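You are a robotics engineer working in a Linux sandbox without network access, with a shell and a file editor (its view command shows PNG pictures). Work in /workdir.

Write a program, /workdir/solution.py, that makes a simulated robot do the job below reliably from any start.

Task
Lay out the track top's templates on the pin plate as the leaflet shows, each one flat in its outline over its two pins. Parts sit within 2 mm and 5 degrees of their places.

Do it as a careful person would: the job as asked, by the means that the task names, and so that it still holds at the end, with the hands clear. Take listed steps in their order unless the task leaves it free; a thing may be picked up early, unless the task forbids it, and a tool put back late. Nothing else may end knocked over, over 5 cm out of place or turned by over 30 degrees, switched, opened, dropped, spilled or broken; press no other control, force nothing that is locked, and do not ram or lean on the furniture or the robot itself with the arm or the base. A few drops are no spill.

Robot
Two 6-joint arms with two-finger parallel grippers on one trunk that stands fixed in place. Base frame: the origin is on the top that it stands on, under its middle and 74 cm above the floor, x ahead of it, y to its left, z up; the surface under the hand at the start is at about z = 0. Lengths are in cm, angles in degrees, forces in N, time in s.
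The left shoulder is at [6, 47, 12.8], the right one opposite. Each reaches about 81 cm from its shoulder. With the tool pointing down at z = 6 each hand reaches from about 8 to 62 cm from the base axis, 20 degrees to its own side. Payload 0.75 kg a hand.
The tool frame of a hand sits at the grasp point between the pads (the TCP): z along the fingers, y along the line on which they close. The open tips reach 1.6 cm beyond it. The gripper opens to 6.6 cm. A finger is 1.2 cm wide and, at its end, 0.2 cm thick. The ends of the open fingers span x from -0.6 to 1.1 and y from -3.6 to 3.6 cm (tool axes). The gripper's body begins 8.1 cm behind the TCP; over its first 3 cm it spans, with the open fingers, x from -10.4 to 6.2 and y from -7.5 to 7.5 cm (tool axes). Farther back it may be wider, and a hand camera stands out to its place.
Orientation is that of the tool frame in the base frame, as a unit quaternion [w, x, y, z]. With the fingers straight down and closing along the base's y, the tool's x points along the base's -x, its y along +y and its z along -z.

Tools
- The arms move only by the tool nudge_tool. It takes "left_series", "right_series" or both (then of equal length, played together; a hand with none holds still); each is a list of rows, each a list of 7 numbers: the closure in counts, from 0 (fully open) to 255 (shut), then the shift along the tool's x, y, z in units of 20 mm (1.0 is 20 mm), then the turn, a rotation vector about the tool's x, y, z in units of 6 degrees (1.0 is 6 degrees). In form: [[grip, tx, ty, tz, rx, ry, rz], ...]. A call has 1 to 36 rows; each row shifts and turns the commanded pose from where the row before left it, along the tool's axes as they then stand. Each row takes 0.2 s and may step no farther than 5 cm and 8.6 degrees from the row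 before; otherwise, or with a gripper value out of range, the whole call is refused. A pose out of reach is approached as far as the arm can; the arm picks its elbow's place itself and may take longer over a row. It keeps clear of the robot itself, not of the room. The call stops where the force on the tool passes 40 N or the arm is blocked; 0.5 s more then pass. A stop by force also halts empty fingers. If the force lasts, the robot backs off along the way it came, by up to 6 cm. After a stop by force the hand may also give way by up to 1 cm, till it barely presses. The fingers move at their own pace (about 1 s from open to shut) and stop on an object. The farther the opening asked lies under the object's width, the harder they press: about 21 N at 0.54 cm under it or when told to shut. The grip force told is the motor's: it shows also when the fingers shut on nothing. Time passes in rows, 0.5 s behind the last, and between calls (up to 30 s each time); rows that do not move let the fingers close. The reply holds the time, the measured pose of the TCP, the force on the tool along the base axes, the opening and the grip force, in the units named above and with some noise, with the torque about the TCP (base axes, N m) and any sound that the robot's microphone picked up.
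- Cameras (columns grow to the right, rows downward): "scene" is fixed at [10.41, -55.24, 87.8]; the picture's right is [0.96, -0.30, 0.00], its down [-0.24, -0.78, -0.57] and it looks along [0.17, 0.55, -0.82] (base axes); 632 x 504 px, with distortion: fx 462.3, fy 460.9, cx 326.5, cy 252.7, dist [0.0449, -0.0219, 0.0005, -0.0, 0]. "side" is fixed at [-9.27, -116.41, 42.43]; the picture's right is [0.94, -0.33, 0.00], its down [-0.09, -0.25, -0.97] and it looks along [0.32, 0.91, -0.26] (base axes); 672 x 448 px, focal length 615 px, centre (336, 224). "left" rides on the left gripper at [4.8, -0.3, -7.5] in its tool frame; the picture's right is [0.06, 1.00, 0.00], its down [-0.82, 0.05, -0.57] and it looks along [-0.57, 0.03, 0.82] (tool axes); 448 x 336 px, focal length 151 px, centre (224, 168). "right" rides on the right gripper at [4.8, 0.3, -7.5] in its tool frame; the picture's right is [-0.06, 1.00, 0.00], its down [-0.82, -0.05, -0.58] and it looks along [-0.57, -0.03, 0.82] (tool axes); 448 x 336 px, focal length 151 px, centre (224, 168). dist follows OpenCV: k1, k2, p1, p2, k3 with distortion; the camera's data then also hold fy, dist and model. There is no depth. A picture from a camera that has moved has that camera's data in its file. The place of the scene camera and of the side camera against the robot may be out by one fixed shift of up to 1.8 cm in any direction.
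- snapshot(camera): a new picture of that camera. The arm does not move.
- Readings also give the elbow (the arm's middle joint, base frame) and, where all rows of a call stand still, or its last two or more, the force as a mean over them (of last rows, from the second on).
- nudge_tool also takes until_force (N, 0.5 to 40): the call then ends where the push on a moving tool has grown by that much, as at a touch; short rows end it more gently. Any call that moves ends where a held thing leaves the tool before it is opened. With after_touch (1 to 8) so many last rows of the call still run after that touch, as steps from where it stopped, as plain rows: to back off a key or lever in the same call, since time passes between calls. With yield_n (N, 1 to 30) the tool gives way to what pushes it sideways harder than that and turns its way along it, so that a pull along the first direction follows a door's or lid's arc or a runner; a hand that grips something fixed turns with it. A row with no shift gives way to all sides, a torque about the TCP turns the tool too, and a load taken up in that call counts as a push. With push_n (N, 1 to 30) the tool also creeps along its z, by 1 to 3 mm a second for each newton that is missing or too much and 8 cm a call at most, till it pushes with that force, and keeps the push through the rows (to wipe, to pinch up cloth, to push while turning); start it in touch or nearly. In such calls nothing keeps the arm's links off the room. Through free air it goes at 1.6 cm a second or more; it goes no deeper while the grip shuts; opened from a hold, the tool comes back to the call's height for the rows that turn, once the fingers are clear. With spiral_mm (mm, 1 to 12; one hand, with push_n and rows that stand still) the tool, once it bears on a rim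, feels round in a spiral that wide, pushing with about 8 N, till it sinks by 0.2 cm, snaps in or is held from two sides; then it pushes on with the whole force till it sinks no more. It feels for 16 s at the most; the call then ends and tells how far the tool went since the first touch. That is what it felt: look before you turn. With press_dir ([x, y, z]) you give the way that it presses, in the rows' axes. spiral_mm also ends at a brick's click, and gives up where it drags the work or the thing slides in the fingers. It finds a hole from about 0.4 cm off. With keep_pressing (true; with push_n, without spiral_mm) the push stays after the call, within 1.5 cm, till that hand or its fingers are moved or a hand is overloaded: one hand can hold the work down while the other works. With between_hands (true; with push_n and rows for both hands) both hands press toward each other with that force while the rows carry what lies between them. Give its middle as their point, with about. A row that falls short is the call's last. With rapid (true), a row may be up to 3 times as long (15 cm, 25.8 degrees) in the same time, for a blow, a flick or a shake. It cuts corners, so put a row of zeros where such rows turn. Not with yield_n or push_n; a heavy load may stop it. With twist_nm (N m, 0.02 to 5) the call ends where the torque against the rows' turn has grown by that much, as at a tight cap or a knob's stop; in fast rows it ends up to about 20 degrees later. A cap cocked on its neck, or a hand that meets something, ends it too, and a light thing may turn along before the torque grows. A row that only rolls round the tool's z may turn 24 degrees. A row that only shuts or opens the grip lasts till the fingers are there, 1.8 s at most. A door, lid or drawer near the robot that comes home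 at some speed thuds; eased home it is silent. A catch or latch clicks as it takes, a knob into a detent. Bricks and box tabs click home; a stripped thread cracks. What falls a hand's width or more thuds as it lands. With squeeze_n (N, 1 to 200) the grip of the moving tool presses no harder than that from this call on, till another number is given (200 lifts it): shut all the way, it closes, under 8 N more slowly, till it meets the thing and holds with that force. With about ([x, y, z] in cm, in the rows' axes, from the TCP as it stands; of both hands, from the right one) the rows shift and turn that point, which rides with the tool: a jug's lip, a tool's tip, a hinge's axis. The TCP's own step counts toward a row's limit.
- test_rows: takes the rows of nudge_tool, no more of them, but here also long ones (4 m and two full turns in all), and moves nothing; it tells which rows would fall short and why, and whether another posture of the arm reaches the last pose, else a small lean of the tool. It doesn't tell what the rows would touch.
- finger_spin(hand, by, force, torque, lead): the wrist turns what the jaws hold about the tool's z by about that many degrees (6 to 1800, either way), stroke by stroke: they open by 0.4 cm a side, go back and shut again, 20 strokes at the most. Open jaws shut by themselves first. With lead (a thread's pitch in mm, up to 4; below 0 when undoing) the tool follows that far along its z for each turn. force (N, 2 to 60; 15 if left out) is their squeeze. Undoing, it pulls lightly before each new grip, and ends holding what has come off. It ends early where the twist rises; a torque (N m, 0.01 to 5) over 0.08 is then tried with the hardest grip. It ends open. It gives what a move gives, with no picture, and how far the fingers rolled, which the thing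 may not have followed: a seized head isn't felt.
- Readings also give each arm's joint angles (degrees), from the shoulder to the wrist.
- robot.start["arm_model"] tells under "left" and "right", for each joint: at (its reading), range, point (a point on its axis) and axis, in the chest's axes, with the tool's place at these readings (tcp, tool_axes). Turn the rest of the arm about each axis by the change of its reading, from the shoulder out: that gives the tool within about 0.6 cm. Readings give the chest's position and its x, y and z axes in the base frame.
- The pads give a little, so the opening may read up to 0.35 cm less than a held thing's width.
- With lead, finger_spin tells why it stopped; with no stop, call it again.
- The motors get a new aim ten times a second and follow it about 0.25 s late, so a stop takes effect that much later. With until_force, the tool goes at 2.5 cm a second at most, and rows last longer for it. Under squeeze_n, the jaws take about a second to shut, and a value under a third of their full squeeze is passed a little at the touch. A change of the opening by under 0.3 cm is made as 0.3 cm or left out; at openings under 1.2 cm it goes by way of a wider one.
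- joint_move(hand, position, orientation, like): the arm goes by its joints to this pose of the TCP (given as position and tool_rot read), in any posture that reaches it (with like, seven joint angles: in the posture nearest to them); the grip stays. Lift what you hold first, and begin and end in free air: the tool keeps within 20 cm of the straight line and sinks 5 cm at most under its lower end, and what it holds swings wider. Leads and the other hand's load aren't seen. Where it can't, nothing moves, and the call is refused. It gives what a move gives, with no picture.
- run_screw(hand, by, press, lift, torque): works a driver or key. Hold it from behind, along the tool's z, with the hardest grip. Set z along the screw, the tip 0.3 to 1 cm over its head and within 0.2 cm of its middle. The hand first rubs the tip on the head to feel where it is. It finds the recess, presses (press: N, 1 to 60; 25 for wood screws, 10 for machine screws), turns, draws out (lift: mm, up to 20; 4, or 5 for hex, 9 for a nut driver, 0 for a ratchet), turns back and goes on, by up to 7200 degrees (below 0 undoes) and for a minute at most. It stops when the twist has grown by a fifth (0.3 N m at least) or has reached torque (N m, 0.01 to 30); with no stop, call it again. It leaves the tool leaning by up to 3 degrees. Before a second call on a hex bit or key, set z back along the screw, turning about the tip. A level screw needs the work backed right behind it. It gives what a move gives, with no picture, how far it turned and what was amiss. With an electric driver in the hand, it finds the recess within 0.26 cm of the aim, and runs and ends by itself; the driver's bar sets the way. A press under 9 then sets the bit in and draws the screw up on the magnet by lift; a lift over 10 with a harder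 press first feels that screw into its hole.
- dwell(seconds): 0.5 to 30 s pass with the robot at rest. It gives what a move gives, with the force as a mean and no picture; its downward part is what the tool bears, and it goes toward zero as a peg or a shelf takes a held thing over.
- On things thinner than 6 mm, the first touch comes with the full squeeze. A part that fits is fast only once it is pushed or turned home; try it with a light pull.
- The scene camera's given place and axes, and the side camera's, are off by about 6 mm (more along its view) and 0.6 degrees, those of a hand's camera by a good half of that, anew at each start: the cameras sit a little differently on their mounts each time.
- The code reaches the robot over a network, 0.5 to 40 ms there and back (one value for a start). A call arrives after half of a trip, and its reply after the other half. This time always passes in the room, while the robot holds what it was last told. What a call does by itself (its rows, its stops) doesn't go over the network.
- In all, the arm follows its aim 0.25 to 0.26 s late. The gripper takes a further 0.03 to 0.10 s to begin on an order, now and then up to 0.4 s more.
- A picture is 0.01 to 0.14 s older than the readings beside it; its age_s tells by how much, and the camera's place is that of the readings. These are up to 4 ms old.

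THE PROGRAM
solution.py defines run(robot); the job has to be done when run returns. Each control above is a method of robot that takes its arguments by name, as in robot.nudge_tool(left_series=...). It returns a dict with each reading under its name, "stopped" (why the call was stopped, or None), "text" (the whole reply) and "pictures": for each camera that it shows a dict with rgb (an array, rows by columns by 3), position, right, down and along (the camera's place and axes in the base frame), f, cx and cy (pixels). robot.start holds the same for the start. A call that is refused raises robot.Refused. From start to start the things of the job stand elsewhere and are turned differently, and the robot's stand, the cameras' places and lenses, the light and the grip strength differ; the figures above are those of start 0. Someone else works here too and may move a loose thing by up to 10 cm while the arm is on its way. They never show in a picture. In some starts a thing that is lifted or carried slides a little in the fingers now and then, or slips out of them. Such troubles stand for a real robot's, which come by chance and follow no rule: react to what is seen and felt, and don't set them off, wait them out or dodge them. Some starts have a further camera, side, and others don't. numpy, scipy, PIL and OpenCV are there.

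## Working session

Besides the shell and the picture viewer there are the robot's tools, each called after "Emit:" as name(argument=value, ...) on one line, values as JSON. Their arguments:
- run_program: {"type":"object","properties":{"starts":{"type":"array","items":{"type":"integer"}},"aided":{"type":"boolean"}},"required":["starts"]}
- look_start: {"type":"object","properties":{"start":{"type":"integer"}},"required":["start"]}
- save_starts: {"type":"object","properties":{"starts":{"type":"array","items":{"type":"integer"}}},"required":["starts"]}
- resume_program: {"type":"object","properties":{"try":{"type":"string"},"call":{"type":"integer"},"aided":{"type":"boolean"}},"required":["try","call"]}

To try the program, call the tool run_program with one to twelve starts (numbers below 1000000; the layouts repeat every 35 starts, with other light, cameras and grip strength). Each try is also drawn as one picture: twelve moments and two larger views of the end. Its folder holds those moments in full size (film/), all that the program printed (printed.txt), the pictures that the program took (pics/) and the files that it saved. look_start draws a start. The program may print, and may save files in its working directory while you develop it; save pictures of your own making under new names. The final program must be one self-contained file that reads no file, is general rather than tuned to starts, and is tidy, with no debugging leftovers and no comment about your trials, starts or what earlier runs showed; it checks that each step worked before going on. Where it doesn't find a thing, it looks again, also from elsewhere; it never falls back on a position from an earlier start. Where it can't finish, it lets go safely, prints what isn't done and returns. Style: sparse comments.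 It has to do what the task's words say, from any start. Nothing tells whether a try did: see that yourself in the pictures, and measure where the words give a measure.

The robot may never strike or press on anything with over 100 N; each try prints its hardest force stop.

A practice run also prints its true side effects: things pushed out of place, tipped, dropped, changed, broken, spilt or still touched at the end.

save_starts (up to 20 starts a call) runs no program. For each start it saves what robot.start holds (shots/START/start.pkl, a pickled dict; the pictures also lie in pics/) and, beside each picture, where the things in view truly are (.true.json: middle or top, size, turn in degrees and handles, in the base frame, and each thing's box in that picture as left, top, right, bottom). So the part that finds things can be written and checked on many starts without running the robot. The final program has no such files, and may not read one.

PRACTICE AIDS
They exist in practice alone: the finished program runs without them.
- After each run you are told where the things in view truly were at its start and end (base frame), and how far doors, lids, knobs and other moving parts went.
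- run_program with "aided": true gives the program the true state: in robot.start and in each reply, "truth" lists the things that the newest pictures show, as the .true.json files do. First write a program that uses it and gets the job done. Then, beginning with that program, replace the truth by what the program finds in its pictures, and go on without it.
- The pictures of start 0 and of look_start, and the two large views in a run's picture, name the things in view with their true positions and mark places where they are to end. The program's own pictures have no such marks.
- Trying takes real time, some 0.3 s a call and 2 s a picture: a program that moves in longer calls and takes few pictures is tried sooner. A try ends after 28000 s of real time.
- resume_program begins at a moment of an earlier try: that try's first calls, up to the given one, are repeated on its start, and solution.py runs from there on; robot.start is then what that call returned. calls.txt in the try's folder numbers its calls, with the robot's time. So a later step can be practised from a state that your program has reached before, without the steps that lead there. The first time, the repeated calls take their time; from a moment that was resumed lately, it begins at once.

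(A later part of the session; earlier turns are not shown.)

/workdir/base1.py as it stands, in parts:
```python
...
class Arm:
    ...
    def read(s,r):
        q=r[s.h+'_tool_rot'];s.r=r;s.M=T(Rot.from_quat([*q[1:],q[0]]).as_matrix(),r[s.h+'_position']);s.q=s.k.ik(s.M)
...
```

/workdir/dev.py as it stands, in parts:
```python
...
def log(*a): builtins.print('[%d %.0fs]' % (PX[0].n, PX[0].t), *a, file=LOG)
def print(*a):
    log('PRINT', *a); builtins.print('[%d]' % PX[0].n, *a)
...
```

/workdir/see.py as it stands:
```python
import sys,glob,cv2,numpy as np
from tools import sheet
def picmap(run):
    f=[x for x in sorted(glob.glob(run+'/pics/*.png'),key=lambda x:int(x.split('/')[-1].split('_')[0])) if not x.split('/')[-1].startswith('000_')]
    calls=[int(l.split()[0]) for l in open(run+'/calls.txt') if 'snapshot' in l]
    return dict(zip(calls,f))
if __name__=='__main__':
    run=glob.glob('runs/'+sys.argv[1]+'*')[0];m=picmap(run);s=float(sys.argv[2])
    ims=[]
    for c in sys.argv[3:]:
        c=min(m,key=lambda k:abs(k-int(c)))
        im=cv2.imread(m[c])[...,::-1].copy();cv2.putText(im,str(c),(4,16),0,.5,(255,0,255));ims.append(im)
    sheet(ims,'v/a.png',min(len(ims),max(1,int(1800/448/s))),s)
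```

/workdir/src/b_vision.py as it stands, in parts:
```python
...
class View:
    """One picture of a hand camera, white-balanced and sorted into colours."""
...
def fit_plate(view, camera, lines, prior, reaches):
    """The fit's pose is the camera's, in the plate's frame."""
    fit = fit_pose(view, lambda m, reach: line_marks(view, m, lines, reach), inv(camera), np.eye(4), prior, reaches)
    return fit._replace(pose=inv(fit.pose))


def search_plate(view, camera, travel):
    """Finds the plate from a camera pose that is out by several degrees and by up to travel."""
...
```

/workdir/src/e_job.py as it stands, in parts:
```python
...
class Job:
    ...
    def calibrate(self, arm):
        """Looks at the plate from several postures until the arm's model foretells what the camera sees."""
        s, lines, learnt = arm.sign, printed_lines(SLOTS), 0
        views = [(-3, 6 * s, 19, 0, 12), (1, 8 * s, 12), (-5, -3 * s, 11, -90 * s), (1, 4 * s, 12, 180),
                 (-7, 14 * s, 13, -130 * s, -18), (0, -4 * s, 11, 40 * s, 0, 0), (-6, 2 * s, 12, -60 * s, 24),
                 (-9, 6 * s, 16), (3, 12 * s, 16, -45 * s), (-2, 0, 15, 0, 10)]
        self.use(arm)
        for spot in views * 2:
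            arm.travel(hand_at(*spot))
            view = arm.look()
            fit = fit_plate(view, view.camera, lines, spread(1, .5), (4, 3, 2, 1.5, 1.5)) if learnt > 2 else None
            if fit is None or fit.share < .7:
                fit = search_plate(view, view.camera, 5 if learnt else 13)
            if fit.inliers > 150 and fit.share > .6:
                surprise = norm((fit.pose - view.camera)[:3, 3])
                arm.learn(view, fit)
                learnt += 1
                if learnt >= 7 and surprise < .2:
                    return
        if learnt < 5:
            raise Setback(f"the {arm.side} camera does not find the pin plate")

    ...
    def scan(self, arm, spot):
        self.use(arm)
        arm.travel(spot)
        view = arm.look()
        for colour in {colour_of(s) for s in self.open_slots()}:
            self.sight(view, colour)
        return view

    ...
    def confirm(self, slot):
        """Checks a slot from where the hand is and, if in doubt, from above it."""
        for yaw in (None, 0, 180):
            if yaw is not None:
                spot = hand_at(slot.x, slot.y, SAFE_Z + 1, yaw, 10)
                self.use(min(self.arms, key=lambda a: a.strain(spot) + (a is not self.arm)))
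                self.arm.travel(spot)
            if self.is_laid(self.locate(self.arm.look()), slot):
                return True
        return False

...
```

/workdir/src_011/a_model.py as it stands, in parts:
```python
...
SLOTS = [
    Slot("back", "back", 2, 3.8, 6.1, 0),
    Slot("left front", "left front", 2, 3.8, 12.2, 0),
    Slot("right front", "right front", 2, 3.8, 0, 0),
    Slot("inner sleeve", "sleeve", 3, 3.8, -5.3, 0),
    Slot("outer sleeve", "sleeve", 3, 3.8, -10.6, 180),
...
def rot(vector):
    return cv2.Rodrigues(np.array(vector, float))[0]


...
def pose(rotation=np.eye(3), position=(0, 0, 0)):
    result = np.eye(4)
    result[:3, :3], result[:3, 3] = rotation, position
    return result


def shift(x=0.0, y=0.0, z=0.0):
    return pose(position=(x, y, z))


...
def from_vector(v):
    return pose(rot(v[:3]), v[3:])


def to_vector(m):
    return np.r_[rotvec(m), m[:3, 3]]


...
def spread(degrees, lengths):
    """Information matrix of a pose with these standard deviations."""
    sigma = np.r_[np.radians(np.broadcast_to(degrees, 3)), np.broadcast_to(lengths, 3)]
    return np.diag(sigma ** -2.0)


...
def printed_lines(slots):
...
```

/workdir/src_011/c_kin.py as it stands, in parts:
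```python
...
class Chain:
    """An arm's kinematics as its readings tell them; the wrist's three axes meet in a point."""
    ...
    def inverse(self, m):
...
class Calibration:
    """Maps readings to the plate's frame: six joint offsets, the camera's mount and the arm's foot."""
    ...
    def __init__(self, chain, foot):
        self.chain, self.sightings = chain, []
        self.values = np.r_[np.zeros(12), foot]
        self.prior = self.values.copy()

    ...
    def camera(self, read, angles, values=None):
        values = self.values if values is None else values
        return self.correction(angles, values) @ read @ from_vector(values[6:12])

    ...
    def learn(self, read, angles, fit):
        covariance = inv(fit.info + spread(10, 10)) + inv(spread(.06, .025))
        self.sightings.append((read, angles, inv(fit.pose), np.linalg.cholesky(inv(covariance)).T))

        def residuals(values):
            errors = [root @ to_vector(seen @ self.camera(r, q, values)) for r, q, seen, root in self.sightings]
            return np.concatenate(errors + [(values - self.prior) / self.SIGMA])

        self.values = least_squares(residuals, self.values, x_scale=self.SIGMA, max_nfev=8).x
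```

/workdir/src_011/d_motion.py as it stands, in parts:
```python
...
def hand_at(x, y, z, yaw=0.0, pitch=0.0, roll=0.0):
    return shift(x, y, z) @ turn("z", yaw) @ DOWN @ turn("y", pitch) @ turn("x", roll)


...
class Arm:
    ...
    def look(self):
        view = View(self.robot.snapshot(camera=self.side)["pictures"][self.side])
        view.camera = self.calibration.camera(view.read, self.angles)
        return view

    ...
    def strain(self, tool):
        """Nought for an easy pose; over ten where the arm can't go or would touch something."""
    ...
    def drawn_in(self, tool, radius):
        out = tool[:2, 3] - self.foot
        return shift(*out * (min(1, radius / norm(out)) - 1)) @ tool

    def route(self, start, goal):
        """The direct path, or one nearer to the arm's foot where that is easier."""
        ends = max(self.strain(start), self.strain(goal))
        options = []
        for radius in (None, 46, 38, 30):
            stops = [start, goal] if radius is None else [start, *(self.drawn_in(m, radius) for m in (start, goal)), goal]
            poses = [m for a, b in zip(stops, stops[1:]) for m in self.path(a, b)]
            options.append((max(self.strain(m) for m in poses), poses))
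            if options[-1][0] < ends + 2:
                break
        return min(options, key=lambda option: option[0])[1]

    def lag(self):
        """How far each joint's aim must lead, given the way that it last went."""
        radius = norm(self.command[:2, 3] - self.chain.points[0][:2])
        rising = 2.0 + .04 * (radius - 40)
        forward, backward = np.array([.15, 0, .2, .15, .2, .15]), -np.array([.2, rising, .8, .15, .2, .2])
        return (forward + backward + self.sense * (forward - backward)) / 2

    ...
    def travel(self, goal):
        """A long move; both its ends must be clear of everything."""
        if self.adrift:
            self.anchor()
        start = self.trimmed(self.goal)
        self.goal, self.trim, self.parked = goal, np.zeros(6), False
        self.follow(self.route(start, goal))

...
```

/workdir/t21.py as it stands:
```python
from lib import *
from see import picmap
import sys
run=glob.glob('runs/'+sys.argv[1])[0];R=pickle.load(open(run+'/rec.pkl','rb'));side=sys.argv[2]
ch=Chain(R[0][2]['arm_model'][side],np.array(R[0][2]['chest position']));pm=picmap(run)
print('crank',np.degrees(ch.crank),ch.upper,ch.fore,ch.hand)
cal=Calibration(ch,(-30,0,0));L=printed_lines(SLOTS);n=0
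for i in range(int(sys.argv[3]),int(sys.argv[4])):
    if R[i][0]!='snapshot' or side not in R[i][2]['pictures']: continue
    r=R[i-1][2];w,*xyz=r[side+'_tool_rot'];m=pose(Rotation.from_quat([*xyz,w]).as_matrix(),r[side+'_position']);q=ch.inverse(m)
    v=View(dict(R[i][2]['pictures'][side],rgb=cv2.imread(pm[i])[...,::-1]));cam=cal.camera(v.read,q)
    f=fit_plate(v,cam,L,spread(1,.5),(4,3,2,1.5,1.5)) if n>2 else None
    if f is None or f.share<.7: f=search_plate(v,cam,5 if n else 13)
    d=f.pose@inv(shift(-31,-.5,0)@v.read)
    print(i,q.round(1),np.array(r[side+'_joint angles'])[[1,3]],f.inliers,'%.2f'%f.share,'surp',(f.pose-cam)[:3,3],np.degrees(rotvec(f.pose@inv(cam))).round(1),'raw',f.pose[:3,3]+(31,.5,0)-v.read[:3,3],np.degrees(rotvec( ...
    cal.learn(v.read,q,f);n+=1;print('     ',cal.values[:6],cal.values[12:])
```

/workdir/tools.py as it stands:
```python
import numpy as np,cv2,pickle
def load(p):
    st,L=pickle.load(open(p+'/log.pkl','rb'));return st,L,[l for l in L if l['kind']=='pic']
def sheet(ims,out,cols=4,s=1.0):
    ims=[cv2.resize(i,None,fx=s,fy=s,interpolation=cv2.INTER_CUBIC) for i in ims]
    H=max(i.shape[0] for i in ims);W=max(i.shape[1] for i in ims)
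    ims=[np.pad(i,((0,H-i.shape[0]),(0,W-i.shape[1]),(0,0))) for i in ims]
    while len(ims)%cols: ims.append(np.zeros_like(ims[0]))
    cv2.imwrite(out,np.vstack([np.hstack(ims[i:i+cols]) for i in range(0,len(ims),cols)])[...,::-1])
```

View /workdir/v/a.png

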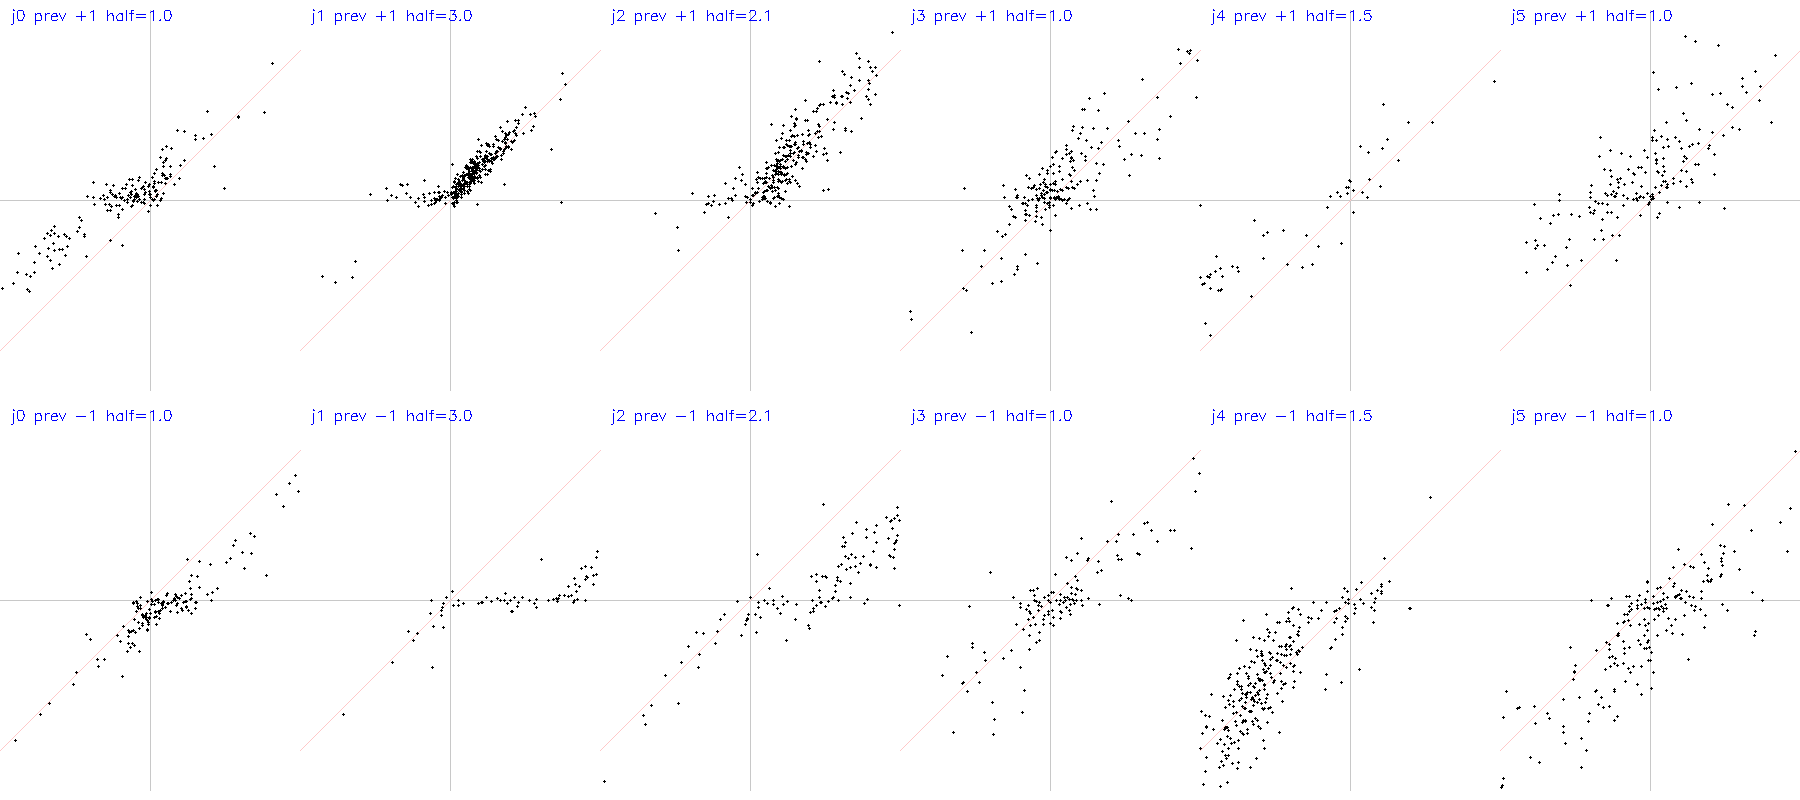

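```bash
cd /workdir && cat > ed.py <<'E'
V='src/b_vision.py';J='src/e_job.py';K='src/c_kin.py';M='src/d_motion.py';A='src/a_model.py'
def sub(f,a,b):
    s=open(f).read(); assert s.count(a)==1,(f,s.count(a),a); open(f,'w').write(s.replace(a,b))
E
python3 - <<'E'
from ed import *
sub(K,'''        self.sightings.append((read, angles, inv(fit.pose), np.linalg.cholesky(inv(covariance)).T))

        def residuals(values):
            errors = [root @ to_vector(seen @ self.camera(r, q, values)) for r, q, seen, root in self.sightings]
            return np.concatenate(errors + [(values - self.prior) / self.SIGMA])

        self.values = least_squares(residuals, self.values, x_scale=self.SIGMA, max_nfev=8).x
''','''        self.views.append((read, angles, inv(fit.pose), np.linalg.cholesky(inv(covariance)).T))
        self.solve()
        misfits = norm(self.errors(self.values), axis=1)
        if len(misfits) > 4 and misfits.max() > 12:
            del self.views[misfits.argmax()]
            self.solve()

    def errors(self, values):
        return np.array([root @ to_vector(seen @ self.camera(r, q, values)) for r, q, seen, root in self.views])

    def solve(self):
        self.values = least_squares(lambda v: np.r_[self.errors(v).ravel(), (v - self.prior) / self.SIGMA],
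                                    self.values, x_scale=self.SIGMA, max_nfev=8).x
''')
sub(K,'self.chain, self.sightings = chain, []','self.chain, self.views = chain, []')
sub(M,'''    def route(self, start, goal):''','''    def eased(self, tool):
        """The pose, or an easier one nearer to the arm's foot; a stretched arm's readings can't be trusted."""
        options = [self.drawn_in(tool, radius) for radius in range(60, 38, -2)]
        return min(options, key=lambda m: self.strain(m) + norm(m - tool) / 4)

    def route(self, start, goal):''')
sub(M,'''        rising = 2.0 + .04 * (radius - 40)
        forward, backward = np.array([.15, 0, .2, .15, .2, .15]), -np.array([.2, rising, .8, .15, .2, .2])''','''        rising = 2.05 + .04 * (radius - 40)
        forward, backward = np.array([.15, -.2, .1, .12, .3, .1]), -np.array([.15, rising, .85, .1, .2, .15])''')
sub(J,'''        s, lines, learnt = arm.sign, printed_lines(SLOTS), 0
''','''        s, lines, learnt = arm.sign, printed_lines(SLOTS), arm.calibration.views
''')
sub(J,'''            arm.travel(hand_at(*spot))
            view = arm.look()
            fit = fit_plate(view, view.camera, lines, spread(1, .5), (4, 3, 2, 1.5, 1.5)) if learnt > 2 else None
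''','''            arm.travel(arm.eased(hand_at(*spot)))
            view = arm.look()
            fit = fit_plate(view, view.camera, lines, spread(1, .5), (4, 3, 2, 1.5, 1.5)) if len(learnt) > 2 else None
''')
sub(J,'''                learnt += 1
                if learnt >= 7 and surprise < .2:
                    return
        if learnt < 5:''','''                if len(learnt) >= 7 and surprise < .2:
                    return
        if len(learnt) < 5:''')
sub(J,'        arm.travel(spot)\n        view = arm.look()\n','        arm.travel(arm.eased(spot))\n        view = arm.look()\n')
sub(J,'self.arm.travel(spot)','self.arm.travel(self.arm.eased(spot))')
E
cat > t23.py <<'E'
from lib import *
from see import picmap
from multiprocessing import Pool
def job(a):
    run,side=a;R=pickle.load(open(run+'/rec.pkl','rb'));pm=picmap(run)
    calls=[int(l[1:].split()[0]) for l in open(run+'/log.txt') if '] learn '+side in l]
    ch=Chain(R[0][2]['arm_model'][side],np.array(R[0][2]['chest position']))
    cal=Calibration(ch,(-30,0,0));L=printed_lines(SLOTS);n=0;mx=[]
    for i in calls:
        r=R[i-1][2];w,*xyz=r[side+'_tool_rot'];m=pose(Rotation.from_quat([*xyz,w]).as_matrix(),r[side+'_position']);q=ch.inverse(m)
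        v=View(dict(R[i][2]['pictures'][side],rgb=cv2.imread(pm[i])[...,::-1]));cam=cal.camera(v.read,q)
        f=fit_plate(v,cam,L,spread(1,.5),(4,3,2,1.5,1.5)) if n>2 else None
        if f is None or f.share<.7: f=search_plate(v,cam,5 if n else 13)
        cal.learn(v.read,q,f);n+=1;mx.append(q[2])
    return '%s %s %d/%d %s minelbow %.0f %s'%(run[5:],side[0],len(cal.views),n,norm(cal.errors(cal.values),axis=1).round(1),min(mx),cal.values[:6].round(1))
print('\n'.join(Pool(4).map(job,[(r,s) for r in sorted(glob.glob('runs/012*')) for s in('right','left')])))
E
nproc; time python3 t23.py
```

```text
2
012_start10 r 7/7 [2.6 2.9 2.7 2.1 3.  3.4 4.8] minelbow 22 [-0.2 -0.5 -0.1  1.4 -0.9  2.2]
012_start10 l 7/7 [2.3 1.9 2.  1.7 3.4 0.8 2.4] minelbow 34 [-0.9  0.  -0.6  3.1  0.7 -4.7]
012_start12 r 7/7 [2.2 1.7 1.2 1.  2.5 1.4 1.2] minelbow 23 [-0.7 -0.  -0.2  2.  -0.6 -2.5]
012_start12 l 7/7 [1.6 1.6 2.6 2.2 2.  2.9 2.5] minelbow 37 [ 1.8  0.4 -0.4 -6.  -1.   0.3]
012_start14 r 7/7 [1.9 1.2 0.5 2.2 2.2 1.9 2.3] minelbow 27 [-0.9 -0.  -0.4  3.1  2.8 -2. ]
012_start14 l 7/7 [1.8 2.4 2.5 1.6 1.2 2.9 2.3] minelbow 33 [-0.5  0.4 -0.1  0.4 -1.5 -0.3]
012_start15 r 7/7 [2.  4.2 2.1 2.1 2.6 2.5 1.6] minelbow 27 [ 0.5  0.4 -0.2 -2.6 -0.8  1.2]
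012_start15 l 7/7 [1.1 1.7 1.3 0.8 1.2 1.4 1.2] minelbow 38 [ 0.4  0.2  0.1 -1.8  1.2  1.3]
012_start16 r 7/7 [8.7 8.6 3.  9.9 9.9 7.5 9.6] minelbow 30 [ 0.7  0.2 -0.8 -2.6  0.5  0.7]
012_start16 l 7/7 [ 9.5 10.8  8.4  6.7  9.8  9.2  8.6] minelbow 30 [-0.9 -0.1 -0.6  2.6 -1.7 -2.4]
012_start17 r 8/9 [2.5 2.2 1.9 2.  3.6 5.2 2.6 1.5] minelbow 15 [-1.6 -0.1 -0.7  5.2 -1.8 -0.1]
012_start17 l 7/7 [1.9 1.8 0.9 1.9 1.8 1.7 1.4] minelbow 37 [-0.2 -0.2  0.   0.8  0.7 -1.2]
012_start19 r 7/7 [2.3 1.5 0.9 2.8 1.7 2.  1.3] minelbow 29 [ 0.1 -0.1  0.1 -0.6  0.7 -0.3]
012_start19 l 7/7 [1.4 0.9 1.4 1.4 1.7 1.4 1.2] minelbow 40 [ 0.7  0.4 -0.4 -2.8  1.7 -1.6]
012_start20 r 7/7 [2.2 2.  1.9 1.5 2.7 2.2 2.2] minelbow 31 [ 1.4  0.1 -0.2 -5.1  0.1  2.5]
012_start20 l 7/7 [2.2 3.4 2.2 1.  1.5 1.2 1.2] minelbow 38 [ 0.8  0.6 -0.8 -3.2  0.3  1.2]
012_start21 r 7/7 [1.9 2.6 2.1 1.2 1.5 1.9 1.1] minelbow 26 [-1.1 -0.2  0.1  2.8  0.8 -0.2]
012_start21 l 7/7 [1.2 1.1 4.1 1.6 2.3 2.5 1.7] minelbow 35 [ 0.2  0.2 -0.4 -0.8 -0.8  1.6]
012_start22 r 7/7 [2.4 1.7 1.1 1.7 2.3 1.7 1.8] minelbow 20 [-0.8 -0.1  0.1  2.  -0.9  2. ]
012_start22 l 7/7 [1.  0.8 1.6 1.1 0.7 3.1 1.2] minelbow 36 [ 0.5  0.4 -0.1 -2.3 -0.6  0.8]
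012_start67 r 7/7 [3.5 2.1 1.  1.3 2.2 1.6 1.8] minelbow 15 [-0.2  0.2  0.   0.5  1.1  0.1]
012_start67 l 7/7 [1.  1.6 1.  1.5 1.9 1.  2. ] minelbow 62 [ 0.4  0.1 -0.4 -1.   0.5  0.1]
012_start8 r 7/7 [2.  1.  2.1 1.4 1.8 2.5 0.7] minelbow 30 [ 0.3  0.1  0.2 -1.6  1.2 -0.5]
012_start8 l 7/7 [2.  1.3 1.4 1.3 1.  2.3 1.4] minelbow 39 [-0.6  0.4 -0.3  1.4  3.5 -1.5]
real	0m22.316s
user	0m42.669s
sys	0m0.342s
```

```bash
cd /workdir && python3 - <<'E'
import pickle,glob,numpy as np
np.set_printoptions(precision=4,suppress=True,linewidth=200)
for r in sorted(glob.glob('runs/012*')):
    R=pickle.load(open(r+'/rec.pkl','rb'));s=R[0][2]
    p=s['pictures']
    print(r[9:],s['chest position'],np.array(s['chest axes'])[[0,2]].ravel(),{c:{k:(np.round(v,3).tolist() if k!='model' else v) for k,v in p[c].items() if k not in('position','right','down','along','age_s')} for c in('left','right')})
E
python3 - <<'E'
import pickle,glob,numpy as np,collections
c=collections.Counter()
for f in sorted(glob.glob('/workdir/shots/*/start.pkl')):
    s=pickle.load(open(f,'rb'))
    for cam in('left','right'): c[tuple(sorted(s['pictures'][cam]))]+=1
    a=np.array(s['chest axes'])
    if abs(a-np.eye(3)).max()>.003: print(f,a.round(3).tolist())
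print(c)
E
```

```text
start10 [0.0, -0.0, 12.8] [1. 0. 0. 0. 0. 1.] {'left': {'f': 151.4, 'cx': 224.0, 'cy': 168.0}, 'right': {'f': 151.4, 'cx': 224.0, 'cy': 168.0}}
start12 [-0.0, 0.0, 12.81] [ 1.     -0.0002  0.      0.      0.      1.    ] {'left': {'f': 151.4, 'cx': 224.0, 'cy': 168.0}, 'right': {'f': 151.4, 'cx': 224.0, 'cy': 168.0}}
start14 [-0.02, -0.02, 12.81] [ 1.     -0.0002  0.      0.      0.      1.    ] {'left': {'f': 151.4, 'cx': 224.0, 'cy': 168.0}, 'right': {'f': 151.4, 'cx': 224.0, 'cy': 168.0}}
start15 [-0.01, -0.01, 12.8] [ 1.     -0.0002  0.      0.      0.      1.    ] {'left': {'f': 151.4, 'cx': 224.0, 'cy': 168.0}, 'right': {'f': 151.4, 'cx': 224.0, 'cy': 168.0}}
start16 [-0.0, -0.01, 12.81] [ 1.     -0.0002  0.      0.      0.      1.    ] {'left': {'f': 151.4, 'cx': 224.0, 'cy': 168.0}, 'right': {'f': 151.4, 'cx': 224.0, 'cy': 168.0}}
start17 [-0.0, 0.01, 12.8] [ 1.     -0.0002  0.      0.      0.      1.    ] {'left': {'f': 151.4, 'cx': 224.0, 'cy': 168.0}, 'right': {'f': 151.4, 'cx': 224.0, 'cy': 168.0}}
start19 [-0.02, -0.0, 12.79] [ 1.     -0.0002  0.      0.      0.      1.    ] {'left': {'f': 151.4, 'cx': 224.0, 'cy': 168.0}, 'right': {'f': 151.4, 'cx': 224.0, 'cy': 168.0}}
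start20 [-0.01, -0.01, 12.8] [ 1.     -0.0002  0.      0.      0.      1.    ] {'left': {'f': 151.4, 'cx': 224.0, 'cy': 168.0}, 'right': {'f': 151.4, 'cx': 224.0, 'cy': 168.0}}
start21 [-0.02, -0.01, 12.8] [ 1.     -0.0002  0.      0.      0.      1.    ] {'left': {'f': 151.4, 'cx': 224.0, 'cy': 168.0}, 'right': {'f': 151.4, 'cx': 224.0, 'cy': 168.0}}
start22 [0.0, -0.01, 12.82] [ 1.     -0.0002  0.      0.      0.      1.    ] {'left': {'f': 151.4, 'cx': 224.0, 'cy': 168.0}, 'right': {'f': 151.4, 'cx': 224.0, 'cy': 168.0}}
start67 [-0.01, 0.02, 12.79] [ 1.     -0.0002  0.      0.      0.      1.    ] {'left': {'f': 151.4, 'cx': 224.0, 'cy': 168.0}, 'right': {'f': 151.4, 'cx': 224.0, 'cy': 168.0}}
start8 [0.01, -0.01, 12.79] [1. 0. 0. 0. 0. 1.] {'left': {'f': 151.4, 'cx': 224.0, 'cy': 168.0}, 'right': {'f': 151.4, 'cx': 224.0, 'cy': 168.0}}
Counter({('age_s', 'along', 'cx', 'cy', 'down', 'f', 'position', 'rgb', 'right'): 70})
```

```bash
cd /workdir && python3 t21.py 012_start16 right 0 20; python3 t21.py 012_start16 left 24 40; python3 - <<'E'
import pickle
R=pickle.load(open('/workdir/runs/012_start16/rec.pkl','rb'))
for r in (R[0][2],R[5][2],R[200][2],R[201][2]):
    for t in r.get('truth') or []:
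        if 'plate' in t['name'] or 'board' in t['name']: print(t)
E
python3 see.py 012_start16 1.3 5 7 9
```

```text
crank 11.221061050905128 30.590444586504457 30.001568290502256 19.981914427122437
5 [58.4 25.4 62.9 10.3 98.3 59.4] [25.4 62.9] 428 0.96 surp [-0.72 -0.02 -0.33] [-1.2 -3.   0. ] raw [ 0.28  0.48 -0.33] [-1.2 -3.   0. ]
      [ 0.58 -0.02 -0.02 -3.07 -0.5   0.37] [-30.88  -0.01   0.  ]
7 [55.8 23.9 78.   3.3 79.5 56.1] [23.9 78. ] 432 1.00 surp [-0.25  0.18  0.17] [ 0.1  0.6 -0.2] raw [ 0.07  0.59 -0.06] [-1.2 -2.3  0.6]
      [ 2.28  0.45  0.42 -2.43 -0.59  2.06] [-30.14  -0.73  -0.03]
9 [ 67.1  41.3  49.    2.2  89.9 -22.7] [41.3 49. ] 380 0.97 surp [ 0.28 -0.14 -0.08] [ 0.2 -0.5 -0.3] raw [-0.38  0.7   0.03] [-0.3 -2.1 -0.1]
      [ 2.03  0.65  0.1  -2.41 -0.81  1.9 ] [-30.18  -0.7   -0.04]
11 [  58.1   30.8   65.4    2.2   84.4 -121.7] [30.8 65.4] 477 1.00 surp [-0.15 -0.39 -0.08] [ 0.1 -0.2 -0.6] raw [-0.48  0.29  0.13] [-1.3 -1.7 -0.3]
      [ 0.78  0.61 -0.32 -2.45 -0.37  0.88] [-31.16  -0.36  -0.05]
13 [ 51.5   3.5 106.5  21.5  67.6 -85.9] [  3.5 106.4] 299 0.95 surp [-0.02  0.29 -0.17] [-0.3 -0.4  0.9] raw [-0.2   0.59  0.08] [-1.5 -1.7  1.6]
      [ 0.97  0.25 -0.98 -2.63  0.6   0.99] [-31.01  -0.32  -0.16]
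15 [ 63.   52.4  29.7   2.8  98.2 102.6] [52.3 30. ] 430 0.95 surp [0.04 0.   0.02] [0.1 0.2 0.4] raw [ 0.02  0.31 -0.22] [-1.1 -2.6  0. ]
      [ 1.    0.2  -0.85 -2.56  0.52  0.93] [-30.94  -0.33  -0.15]
17 [ 65.4  53.   30.    5.4 120.8   6.5] [53.1 29.9] 474 0.98 surp [0.09 0.05 0.05] [ 0.3  0.2 -0.7] raw [-0.33  0.74 -0.16] [-0.4 -2.6 -0.9]
      [ 0.65  0.25 -0.84 -2.58  0.48  0.67] [-31.22  -0.19  -0.2 ]
19 [ 52.8  38.3  41.5  12.6 108.   55.1] [38.3 41.5] 497 0.96 surp [-0.07  0.11 -0.12] [-0.2  0.3  0.5] raw [-0.05  0.66 -0.46] [-1.5 -2.3  0. ]
      [ 0.73  0.22 -0.86 -2.55  0.54  0.7 ] [-31.15  -0.2   -0.2 ]
crank 11.22537058423321 30.59168841368518 29.998239948729204 19.970741779481
26 [58.5 25.3 62.8 10.1 98.3 59.3] [25.3 62.7] 415 0.92 surp [-1.15 -0.18  0.34] [-3.7  0.9 -1.1] raw [-0.15  0.32  0.34] [-3.7  0.9 -1.1]
      [ 0.47 -0.12 -0.1   2.57 -2.25 -0.98] [-30.59   0.54   0.  ]
28 [56.4 24.6 77.1 -2.2 81.3 57.8] [24.7 76.9] 474 1.00 surp [-0.4  -0.19  0.2 ] [ 0.1  0.5 -0.2] raw [-0.51 -0.01  0.44] [-3.4  1.3 -1.2]
      [ 0.91  0.72  0.37  2.58 -2.73 -0.82] [-30.9    0.35  -0.05]
30 [ 67.5  40.2  50.4  -2.7  91.1 -20.7] [40.2 50.2] 359 1.00 surp [ 0.43  0.51 -0.03] [-0.5 -0.9  0.7] raw [-0.12  0.07 -0.01] [-3.2  1.5 -1. ]
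      [ 0.39  0.54  0.21  2.7  -3.12 -1.07] [-30.84   0.32  -0.09]
32 [  58.8   30.8   65.3   -2.9   86.6 -119.6] [30.9 65.1] 502 1.00 surp [-0.23  0.42 -0.11] [-0.   0.   0.2] raw [-0.29 -0.15  0.02] [-3.6  1.  -1. ]
      [-0.86  0.4  -0.04  2.73 -2.68 -2.19] [-31.8   -0.05  -0.1 ]
34 [ 52.1   3.8 105.8  16.   70.3 -83.5] [  3.7 105.8] 404 1.00 surp [-0.07 -0.31 -0.21] [ 0.1 -0.  -1.1] raw [-0.14 -0.29  0.  ] [-3.5 -0.2 -0.6]
      [-0.75 -0.18 -0.64  2.57 -1.5  -2.15] [-31.64  -0.18  -0.23]
36 [ 63.9  52.1  30.7  -2.6  99.9 105.2] [52.2 30.4] 430 0.97 surp [0.01 0.02 0.03] [-0.1 -0.1 -0.6] raw [-0.48  0.18  0.52] [-3.3  1.3 -2.4]
      [-0.7  -0.24 -0.48  2.61 -1.63 -2.22] [-31.58  -0.16  -0.21]
38 [ 66.   53.1  30.1   0.3 123.2   8.9] [53.  30.1] 518 1.00 surp [-0.06 -0.11 -0.04] [-0.3 -0.   0.6] raw [-0.15  0.23 -0.09] [-3.9  2.2 -1.1]
      [-0.94 -0.11 -0.56  2.57 -1.7  -2.41] [-31.82  -0.24  -0.27]
{'name': 'back template', 'centre': [27.0, 25.8, 1.9], 'size': [7.6, 9.6, 2.0], 'yaw': 102.0, 'tilt': 0, 'foot_top_z': [0.9, 2.9]}
{'name': 'left front template', 'centre': [27.2, -20.7, 1.9], 'size': [4.0, 9.6, 2.0], 'yaw': -95.0, 'tilt': 0, 'foot_top_z': [0.9, 2.9]}
{'name': 'right front template', 'centre': [23.3, 38.5, 1.9], 'size': [4.0, 9.6, 2.0], 'yaw': 63.0, 'tilt': 0, 'foot_top_z': [0.9, 2.9]}
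{'name': 'sleeve template', 'centre': [41.0, 22.7, 1.9], 'size': [6.0, 8.4, 2.0], 'yaw': -98.0, 'tilt': 0, 'foot_top_z': [0.9, 2.9]}
{'name': 'sleeve template', 'centre': [20.8, -33.4, 1.9], 'size': [6.0, 8.4, 2.0], 'yaw': 16.0, 'tilt': 0, 'foot_top_z': [0.9, 2.9]}
{'name': 'left hood template', 'centre': [46.1, -12.2, 1.9], 'size': [4.6, 5.7, 2.0], 'yaw': 60.0, 'tilt': 0, 'foot_top_z': [0.9, 2.9]}
{'name': 'right hood template', 'centre': [40.6, 36.4, 1.9], 'size': [4.6, 5.7, 2.0], 'yaw': -162.0, 'tilt': 0, 'foot_top_z': [0.9, 2.9]}
{'name': 'pocket template', 'centre': [53.3, 25.5, 1.6], 'size': [3.4, 4.0, 2.0], 'yaw': 175.0, 'tilt': 20, 'foot_top_z': [0.0, 3.1]}
{'name': 'pocket template', 'centre': [45.8, -37.2, 1.9], 'size': [3.4, 4.0, 2.0], 'yaw': 115.0, 'tilt': 0, 'foot_top_z': [0.9, 2.9]}
{'name': 'collar template', 'centre': [45.7, -24.7, 1.9], 'size': [2.3, 7.6, 2.0], 'yaw': -161.0, 'tilt': 0, 'foot_top_z': [0.9, 2.9]}
{'name': 'hem band template', 'centre': [49.0, 5.3, 1.9], 'size': [2.2, 11.0, 2.0], 'yaw': 8.0, 'tilt': 0, 'foot_top_z': [0.9, 2.9]}
{'name': 'pin plate', 'centre': [31.0, 0.5, 1.9], 'size': [30.4, 20.0, 2.0], 'yaw': -90.0, 'tilt': 0, 'foot_top_z': [0.9, 2.9]}
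{'name': 'lay plan board', 'centre': [36.2, 0.5, 0.5], 'size': [78.0, 32.0, 0.9], 'yaw': -90.0, 'tilt': 0, 'foot_top_z': [0.0, 0.9]}
{'name': 'back template', 'centre': [27.0, 25.8, 1.9], 'size': [7.6, 9.6, 2.0], 'yaw': 102.0, 'tilt': 0, 'foot_top_z': [0.9, 2.9]}
{'name': 'left front template', 'centre': [27.2, -20.7, 1.9], 'size': [4.0, 9.6, 2.0], 'yaw': -95.0, 'tilt': 0, 'foot_top_z': [0.9, 2.9]}
{'name': 'right front template', 'centre': [23.3, 38.5, 1.9], 'size': [4.0, 9.6, 2.0], 'yaw': 63.0, 'tilt': 0, 'foot_top_z': [0.9, 2.9]}
{'name': 'sleeve template', 'centre': [41.0, 22.7, 1.9], 'size': [6.0, 8.4, 2.0], 'yaw': -98.0, 'tilt': 0, 'foot_top_z': [0.9, 2.9]}
{'name': 'sleeve template', 'centre': [20.8, -33.4, 1.9], 'size': [6.0, 8.4, 2.0], 'yaw': 16.0, 'tilt': 0, 'foot_top_z': [0.9, 2.9]}
{'name': 'left hood template', 'centre': [46.1, -12.2, 1.9], 'size': [4.6, 5.7, 2.0], 'yaw': 60.0, 'tilt': 0, 'foot_top_z': [0.9, 2.9]}
{'name': 'right hood template', 'centre': [40.6, 36.4, 1.9], 'size': [4.6, 5.7, 2.0], 'yaw': -162.0, 'tilt': 0, 'foot_top_z': [0.9, 2.9]}
{'name': 'pocket template', 'centre': [53.3, 25.5, 1.6], 'size': [3.4, 4.0, 2.0], 'yaw': 175.0, 'tilt': 20, 'foot_top_z': [0.0, 3.1]}
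{'name': 'pocket template', 'centre': [45.8, -37.2, 1.9], 'size': [3.4, 4.0, 2.0], 'yaw': 115.0, 'tilt': 0, 'foot_top_z': [0.9, 2.9]}
{'name': 'collar template', 'centre': [45.7, -24.7, 1.9], 'size': [2.3, 7.6, 2.0], 'yaw': -161.0, 'tilt': 0, 'foot_top_z': [0.9, 2.9]}
{'name': 'hem band template', 'centre': [49.0, 5.3, 1.9], 'size': [2.2, 11.0, 2.0], 'yaw': 8.0, 'tilt': 0, 'foot_top_z': [0.9, 2.9]}
{'name': 'pin plate', 'centre': [31.0, 0.5, 1.9], 'size': [30.4, 20.0, 2.0], 'yaw': -90.0, 'tilt': 0, 'foot_top_z': [0.9, 2.9]}
{'name': 'lay plan board', 'centre': [36.2, 0.5, 0.5], 'size': [78.0, 32.0, 0.9], 'yaw': -90.0, 'tilt': 0, 'foot_top_z': [0.0, 0.9]}
{'name': 'back template', 'centre': [34.8, 6.6, 3.1], 'size': [7.6, 9.6, 2.0], 'yaw': -90.0, 'tilt': 0, 'foot_top_z': [2.1, 4.1]}
{'name': 'left front template', 'centre': [34.8, 12.6, 3.1], 'size': [4.0, 9.6, 2.0], 'yaw': -90.0, 'tilt': 0, 'foot_top_z': [2.1, 4.1]}
{'name': 'right front template', 'centre': [34.8, 0.4, 3.1], 'size': [4.0, 9.6, 2.0], 'yaw': -90.0, 'tilt': 0, 'foot_top_z': [2.1, 4.1]}
{'name': 'sleeve template', 'centre': [35.0, -4.8, 4.1], 'size': [6.0, 8.4, 2.0], 'yaw': -90.0, 'tilt': 0, 'foot_top_z': [3.1, 5.2]}
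{'name': 'sleeve template', 'centre': [20.8, -33.4, 1.9], 'size': [6.0, 8.4, 2.0], 'yaw': 16.0, 'tilt': 0, 'foot_top_z': [0.9, 2.9]}
{'name': 'left hood template', 'centre': [46.1, -12.3, 1.9], 'size': [4.6, 5.7, 2.0], 'yaw': 60.0, 'tilt': 0, 'foot_top_z': [0.9, 2.9]}
{'name': 'right hood template', 'centre': [40.6, 36.4, 1.9], 'size': [4.6, 5.7, 2.0], 'yaw': -162.0, 'tilt': 0, 'foot_top_z': [0.9, 2.9]}
{'name': 'pocket template', 'centre': [53.3, 25.5, 1.6], 'size': [3.4, 4.0, 2.0], 'yaw': 175.0, 'tilt': 20, 'foot_top_z': [0.0, 3.1]}
{'name': 'pocket template', 'centre': [45.8, -37.2, 1.9], 'size': [3.4, 4.0, 2.0], 'yaw': 115.0, 'tilt': 0, 'foot_top_z': [0.9, 2.9]}
{'name': 'collar template', 'centre': [45.7, -24.7, 1.9], 'size': [2.3, 7.6, 2.0], 'yaw': -161.0, 'tilt': 0, 'foot_top_z': [0.9, 2.9]}
{'name': 'hem band template', 'centre': [49.0, 5.3, 1.9], 'size': [2.2, 11.0, 2.0], 'yaw': 8.0, 'tilt': 0, 'foot_top_z': [0.9, 2.9]}
{'name': 'pin plate', 'centre': [31.0, 0.5, 1.9], 'size': [30.4, 20.0, 2.0], 'yaw': -90.0, 'tilt': 0, 'foot_top_z': [0.9, 2.9]}
{'name': 'lay plan board', 'centre': [36.2, 0.5, 0.5], 'size': [78.0, 32.0, 0.9], 'yaw': -90.0, 'tilt': 0, 'foot_top_z': [0.0, 0.9]}
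{'name': 'back template', 'centre': [34.8, 6.6, 3.1], 'size': [7.6, 9.6, 2.0], 'yaw': -90.0, 'tilt': 0, 'foot_top_z': [2.1, 4.1]}
{'name': 'left front template', 'centre': [34.8, 12.6, 3.1], 'size': [4.0, 9.6, 2.0], 'yaw': -90.0, 'tilt': 0, 'foot_top_z': [2.1, 4.1]}
{'name': 'right front template', 'centre': [34.8, 0.4, 3.1], 'size': [4.0, 9.6, 2.0], 'yaw': -90.0, 'tilt': 0, 'foot_top_z': [2.1, 4.1]}
{'name': 'sleeve template', 'centre': [35.0, -4.8, 4.1], 'size': [6.0, 8.4, 2.0], 'yaw': -90.0, 'tilt': 0, 'foot_top_z': [3.1, 5.1]}
{'name': 'sleeve template', 'centre': [20.8, -33.4, 1.9], 'size': [6.0, 8.4, 2.0], 'yaw': 16.0, 'tilt': 0, 'foot_top_z': [0.9, 2.9]}
{'name': 'left hood template', 'centre': [46.1, -12.3, 1.9], 'size': [4.6, 5.7, 2.0], 'yaw': 60.0, 'tilt': 0, 'foot_top_z': [0.9, 2.9]}
{'name': 'right hood template', 'centre': [40.6, 36.4, 1.9], 'size': [4.6, 5.7, 2.0], 'yaw': -162.0, 'tilt': 0, 'foot_top_z': [0.9, 2.9]}
{'name': 'pocket template', 'centre': [53.3, 25.5, 1.6], 'size': [3.4, 4.0, 2.0], 'yaw': 175.0, 'tilt': 20, 'foot_top_z': [0.0, 3.1]}
{'name': 'pocket template', 'centre': [45.8, -37.2, 1.9], 'size': [3.4, 4.0, 2.0], 'yaw': 115.0, 'tilt': 0, 'foot_top_z': [0.9, 2.9]}
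{'name': 'collar template', 'centre': [45.7, -24.7, 1.9], 'size': [2.3, 7.6, 2.0], 'yaw': -161.0, 'tilt': 0, 'foot_top_z': [0.9, 2.9]}
{'name': 'hem band template', 'centre': [49.0, 5.3, 1.9], 'size': [2.2, 11.0, 2.0], 'yaw': 8.0, 'tilt': 0, 'foot_top_z': [0.9, 2.9]}
{'name': 'pin plate', 'centre': [31.0, 0.5, 1.9], 'size': [30.4, 20.0, 2.0], 'yaw': -90.0, 'tilt': 0, 'foot_top_z': [0.9, 2.9]}
{'name': 'lay plan board', 'centre': [36.2, 0.5, 0.5], 'size': [78.0, 32.0, 0.9], 'yaw': -90.0, 'tilt': 0, 'foot_top_z': [0.0, 0.9]}
```

View /workdir/v/a.png

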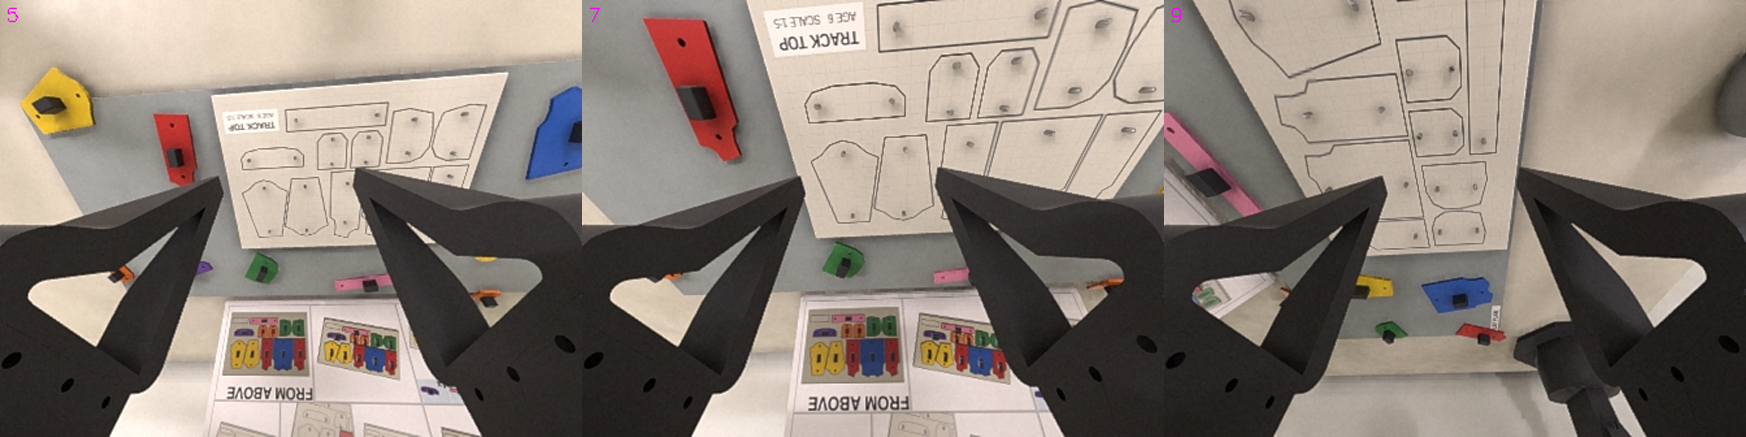

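```bash
cd /workdir && cat > t24.py <<'E'
from lib import *
from see import picmap
import sys
def views(run,side):
    R=pickle.load(open(run+'/rec.pkl','rb'));pm=picmap(run)
    calls=[int(l[1:].split()[0]) for l in open(run+'/log.txt') if '] learn '+side in l]
    ch=Chain(R[0][2]['arm_model'][side],np.array(R[0][2]['chest position']))
    cal=Calibration(ch,(-30,0,0));L=printed_lines(SLOTS);n=0;out=[]
    for i in calls:
        r=R[i-1][2];w,*xyz=r[side+'_tool_rot'];m=pose(Rotation.from_quat([*xyz,w]).as_matrix(),r[side+'_position']);q=ch.inverse(m)
        v=View(dict(R[i][2]['pictures'][side],rgb=cv2.imread(pm[i])[...,::-1]));cam=cal.camera(v.read,q)
        f=fit_plate(v,cam,L,spread(1,.5),(4,3,2,1.5,1.5)) if n>2 else None
        if f is None or f.share<.7: f=search_plate(v,cam,5 if n else 13)
        cal.learn(v.read,q,f);n+=1;out.append((v,q,f))
    return ch,cal,out
for run in ('runs/012_start16','runs/012_start10'):
  for side in('right','left'):
    ch,cal,V=views(run,side);L=printed_lines(SLOTS)
    res=[]
    for fs,dx,dy in((1,0,0),(.98,0,0),(1.02,0,0),(1,3,0),(1,-3,0),(1,0,3),(1,0,-3)):
        c=Calibration(ch,(-30,0,0));c.values=cal.values.copy();inl=0
        for v,q,f in V:
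            w=copy(v);w.focal=v.focal*fs;w.centre=v.centre+(dx,dy)
            g=fit_plate(w,f.pose,L,spread(2,1),(4,3,2,1.5,1.5));inl+=g.inliers
            c.views.append((v.read,q,inv(g.pose),np.linalg.cholesky(inv(inv(g.info+spread(10,10))+inv(spread(.06,.025)))).T))
        c.solve();res.append('%s: %d %.1f'%((fs,dx,dy),inl,norm(c.errors(c.values))))
    print(run[9:],side,'mount',np.degrees(cal.values[6:9]).round(2),cal.values[9:12],' | '.join(res))
    for name,fn,n in(('gain',lambda q,p:q+p*(q-(60,30,60,0,90,0))/60,6),):
        f=lambda x:np.r_[np.concatenate([root@to_vector(seen@shift(*x[12:15])@ch.forward(fn(q,x[15:])+x[:6])@inv(ch.forward(q))@r@from_vector(x[6:12])) for r,q,seen,root in cal.views]),(x[:15]-cal.prior)/cal.SIGMA,x[15:]/1]
        s=least_squares(f,np.r_[cal.values,np.zeros(n)]);print('   ',name,'%.1f'%norm(s.fun[:-15-n]),s.x[15:])
    f=lambda x:np.r_[np.concatenate([root@to_vector(seen@pose(rot(np.radians([*x[15:],0])))@cal.camera(r,q,x[:15])) for r,q,seen,root in cal.views]),(x[:14]-cal.prior[:14])/cal.SIGMA[:14],x[15:]/1]
    s=least_squares(f,np.r_[cal.values,0,0]);print('    tilt %.1f'%norm(s.fun[:-16]),s.x[14:])
E
python3 t24.py
```

```text
start16 right mount [-0.41  0.24  0.17] [0.13 0.24 0.16] (1, 0, 0): 2920 22.4 | (0.98, 0, 0): 2916 25.5 | (1.02, 0, 0): 2917 22.2 | (1, 3, 0): 2851 28.6 | (1, -3, 0): 2866 27.8 | (1, 0, 3): 2890 23.7 | (1, 0, -3): 2890 25.1
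    gain 14.5 [-0.73 -0.38 -0.52 -3.14 -0.76 -0.18]
    tilt 20.0 [-1.76 -0.64  1.02]
start16 left mount [ 0.05 -0.04 -0.02] [ 0.07  0.03 -0.12] (1, 0, 0): 3102 24.0 | (0.98, 0, 0): 3101 29.3 | (1.02, 0, 0): 3092 22.6 | (1, 3, 0): 3047 27.6 | (1, -3, 0): 3007 25.2 | (1, 0, 3): 3081 28.0 | (1, 0, -3): 3086 25.1
    gain 17.7 [-1.57 -0.5  -0.46 -2.3  -0.63 -0.14]
    tilt 20.6 [-1.01 -0.34  0.84]
start10 right mount [0.02 0.03 0.09] [-0.04  0.12  0.08] (1, 0, 0): 2931 8.4 | (0.98, 0, 0): 2928 14.9 | (1.02, 0, 0): 2928 10.0 | (1, 3, 0): 2868 19.0 | (1, -3, 0): 2875 18.7 | (1, 0, 3): 2905 14.0 | (1, 0, -3): 2911 11.8
    gain 6.5 [-0.3  -0.23 -0.1  -0.68 -0.21 -0.  ]
    tilt 5.7 [-0.45  0.01  0.63]
start10 left mount [ 0.28 -0.11  0.01] [0.08 0.2  0.56] (1, 0, 0): 2957 5.8 | (0.98, 0, 0): 2943 13.1 | (1.02, 0, 0): 2949 9.9 | (1, 3, 0): 2893 13.4 | (1, -3, 0): 2839 12.6 | (1, 0, 3): 2928 13.2 | (1, 0, -3): 2946 11.1
    gain 4.8 [-0.27 -0.08 -0.03 -0.42 -0.11  0.01]
    tilt 3.5 [-0.16 -0.17  0.42]
```

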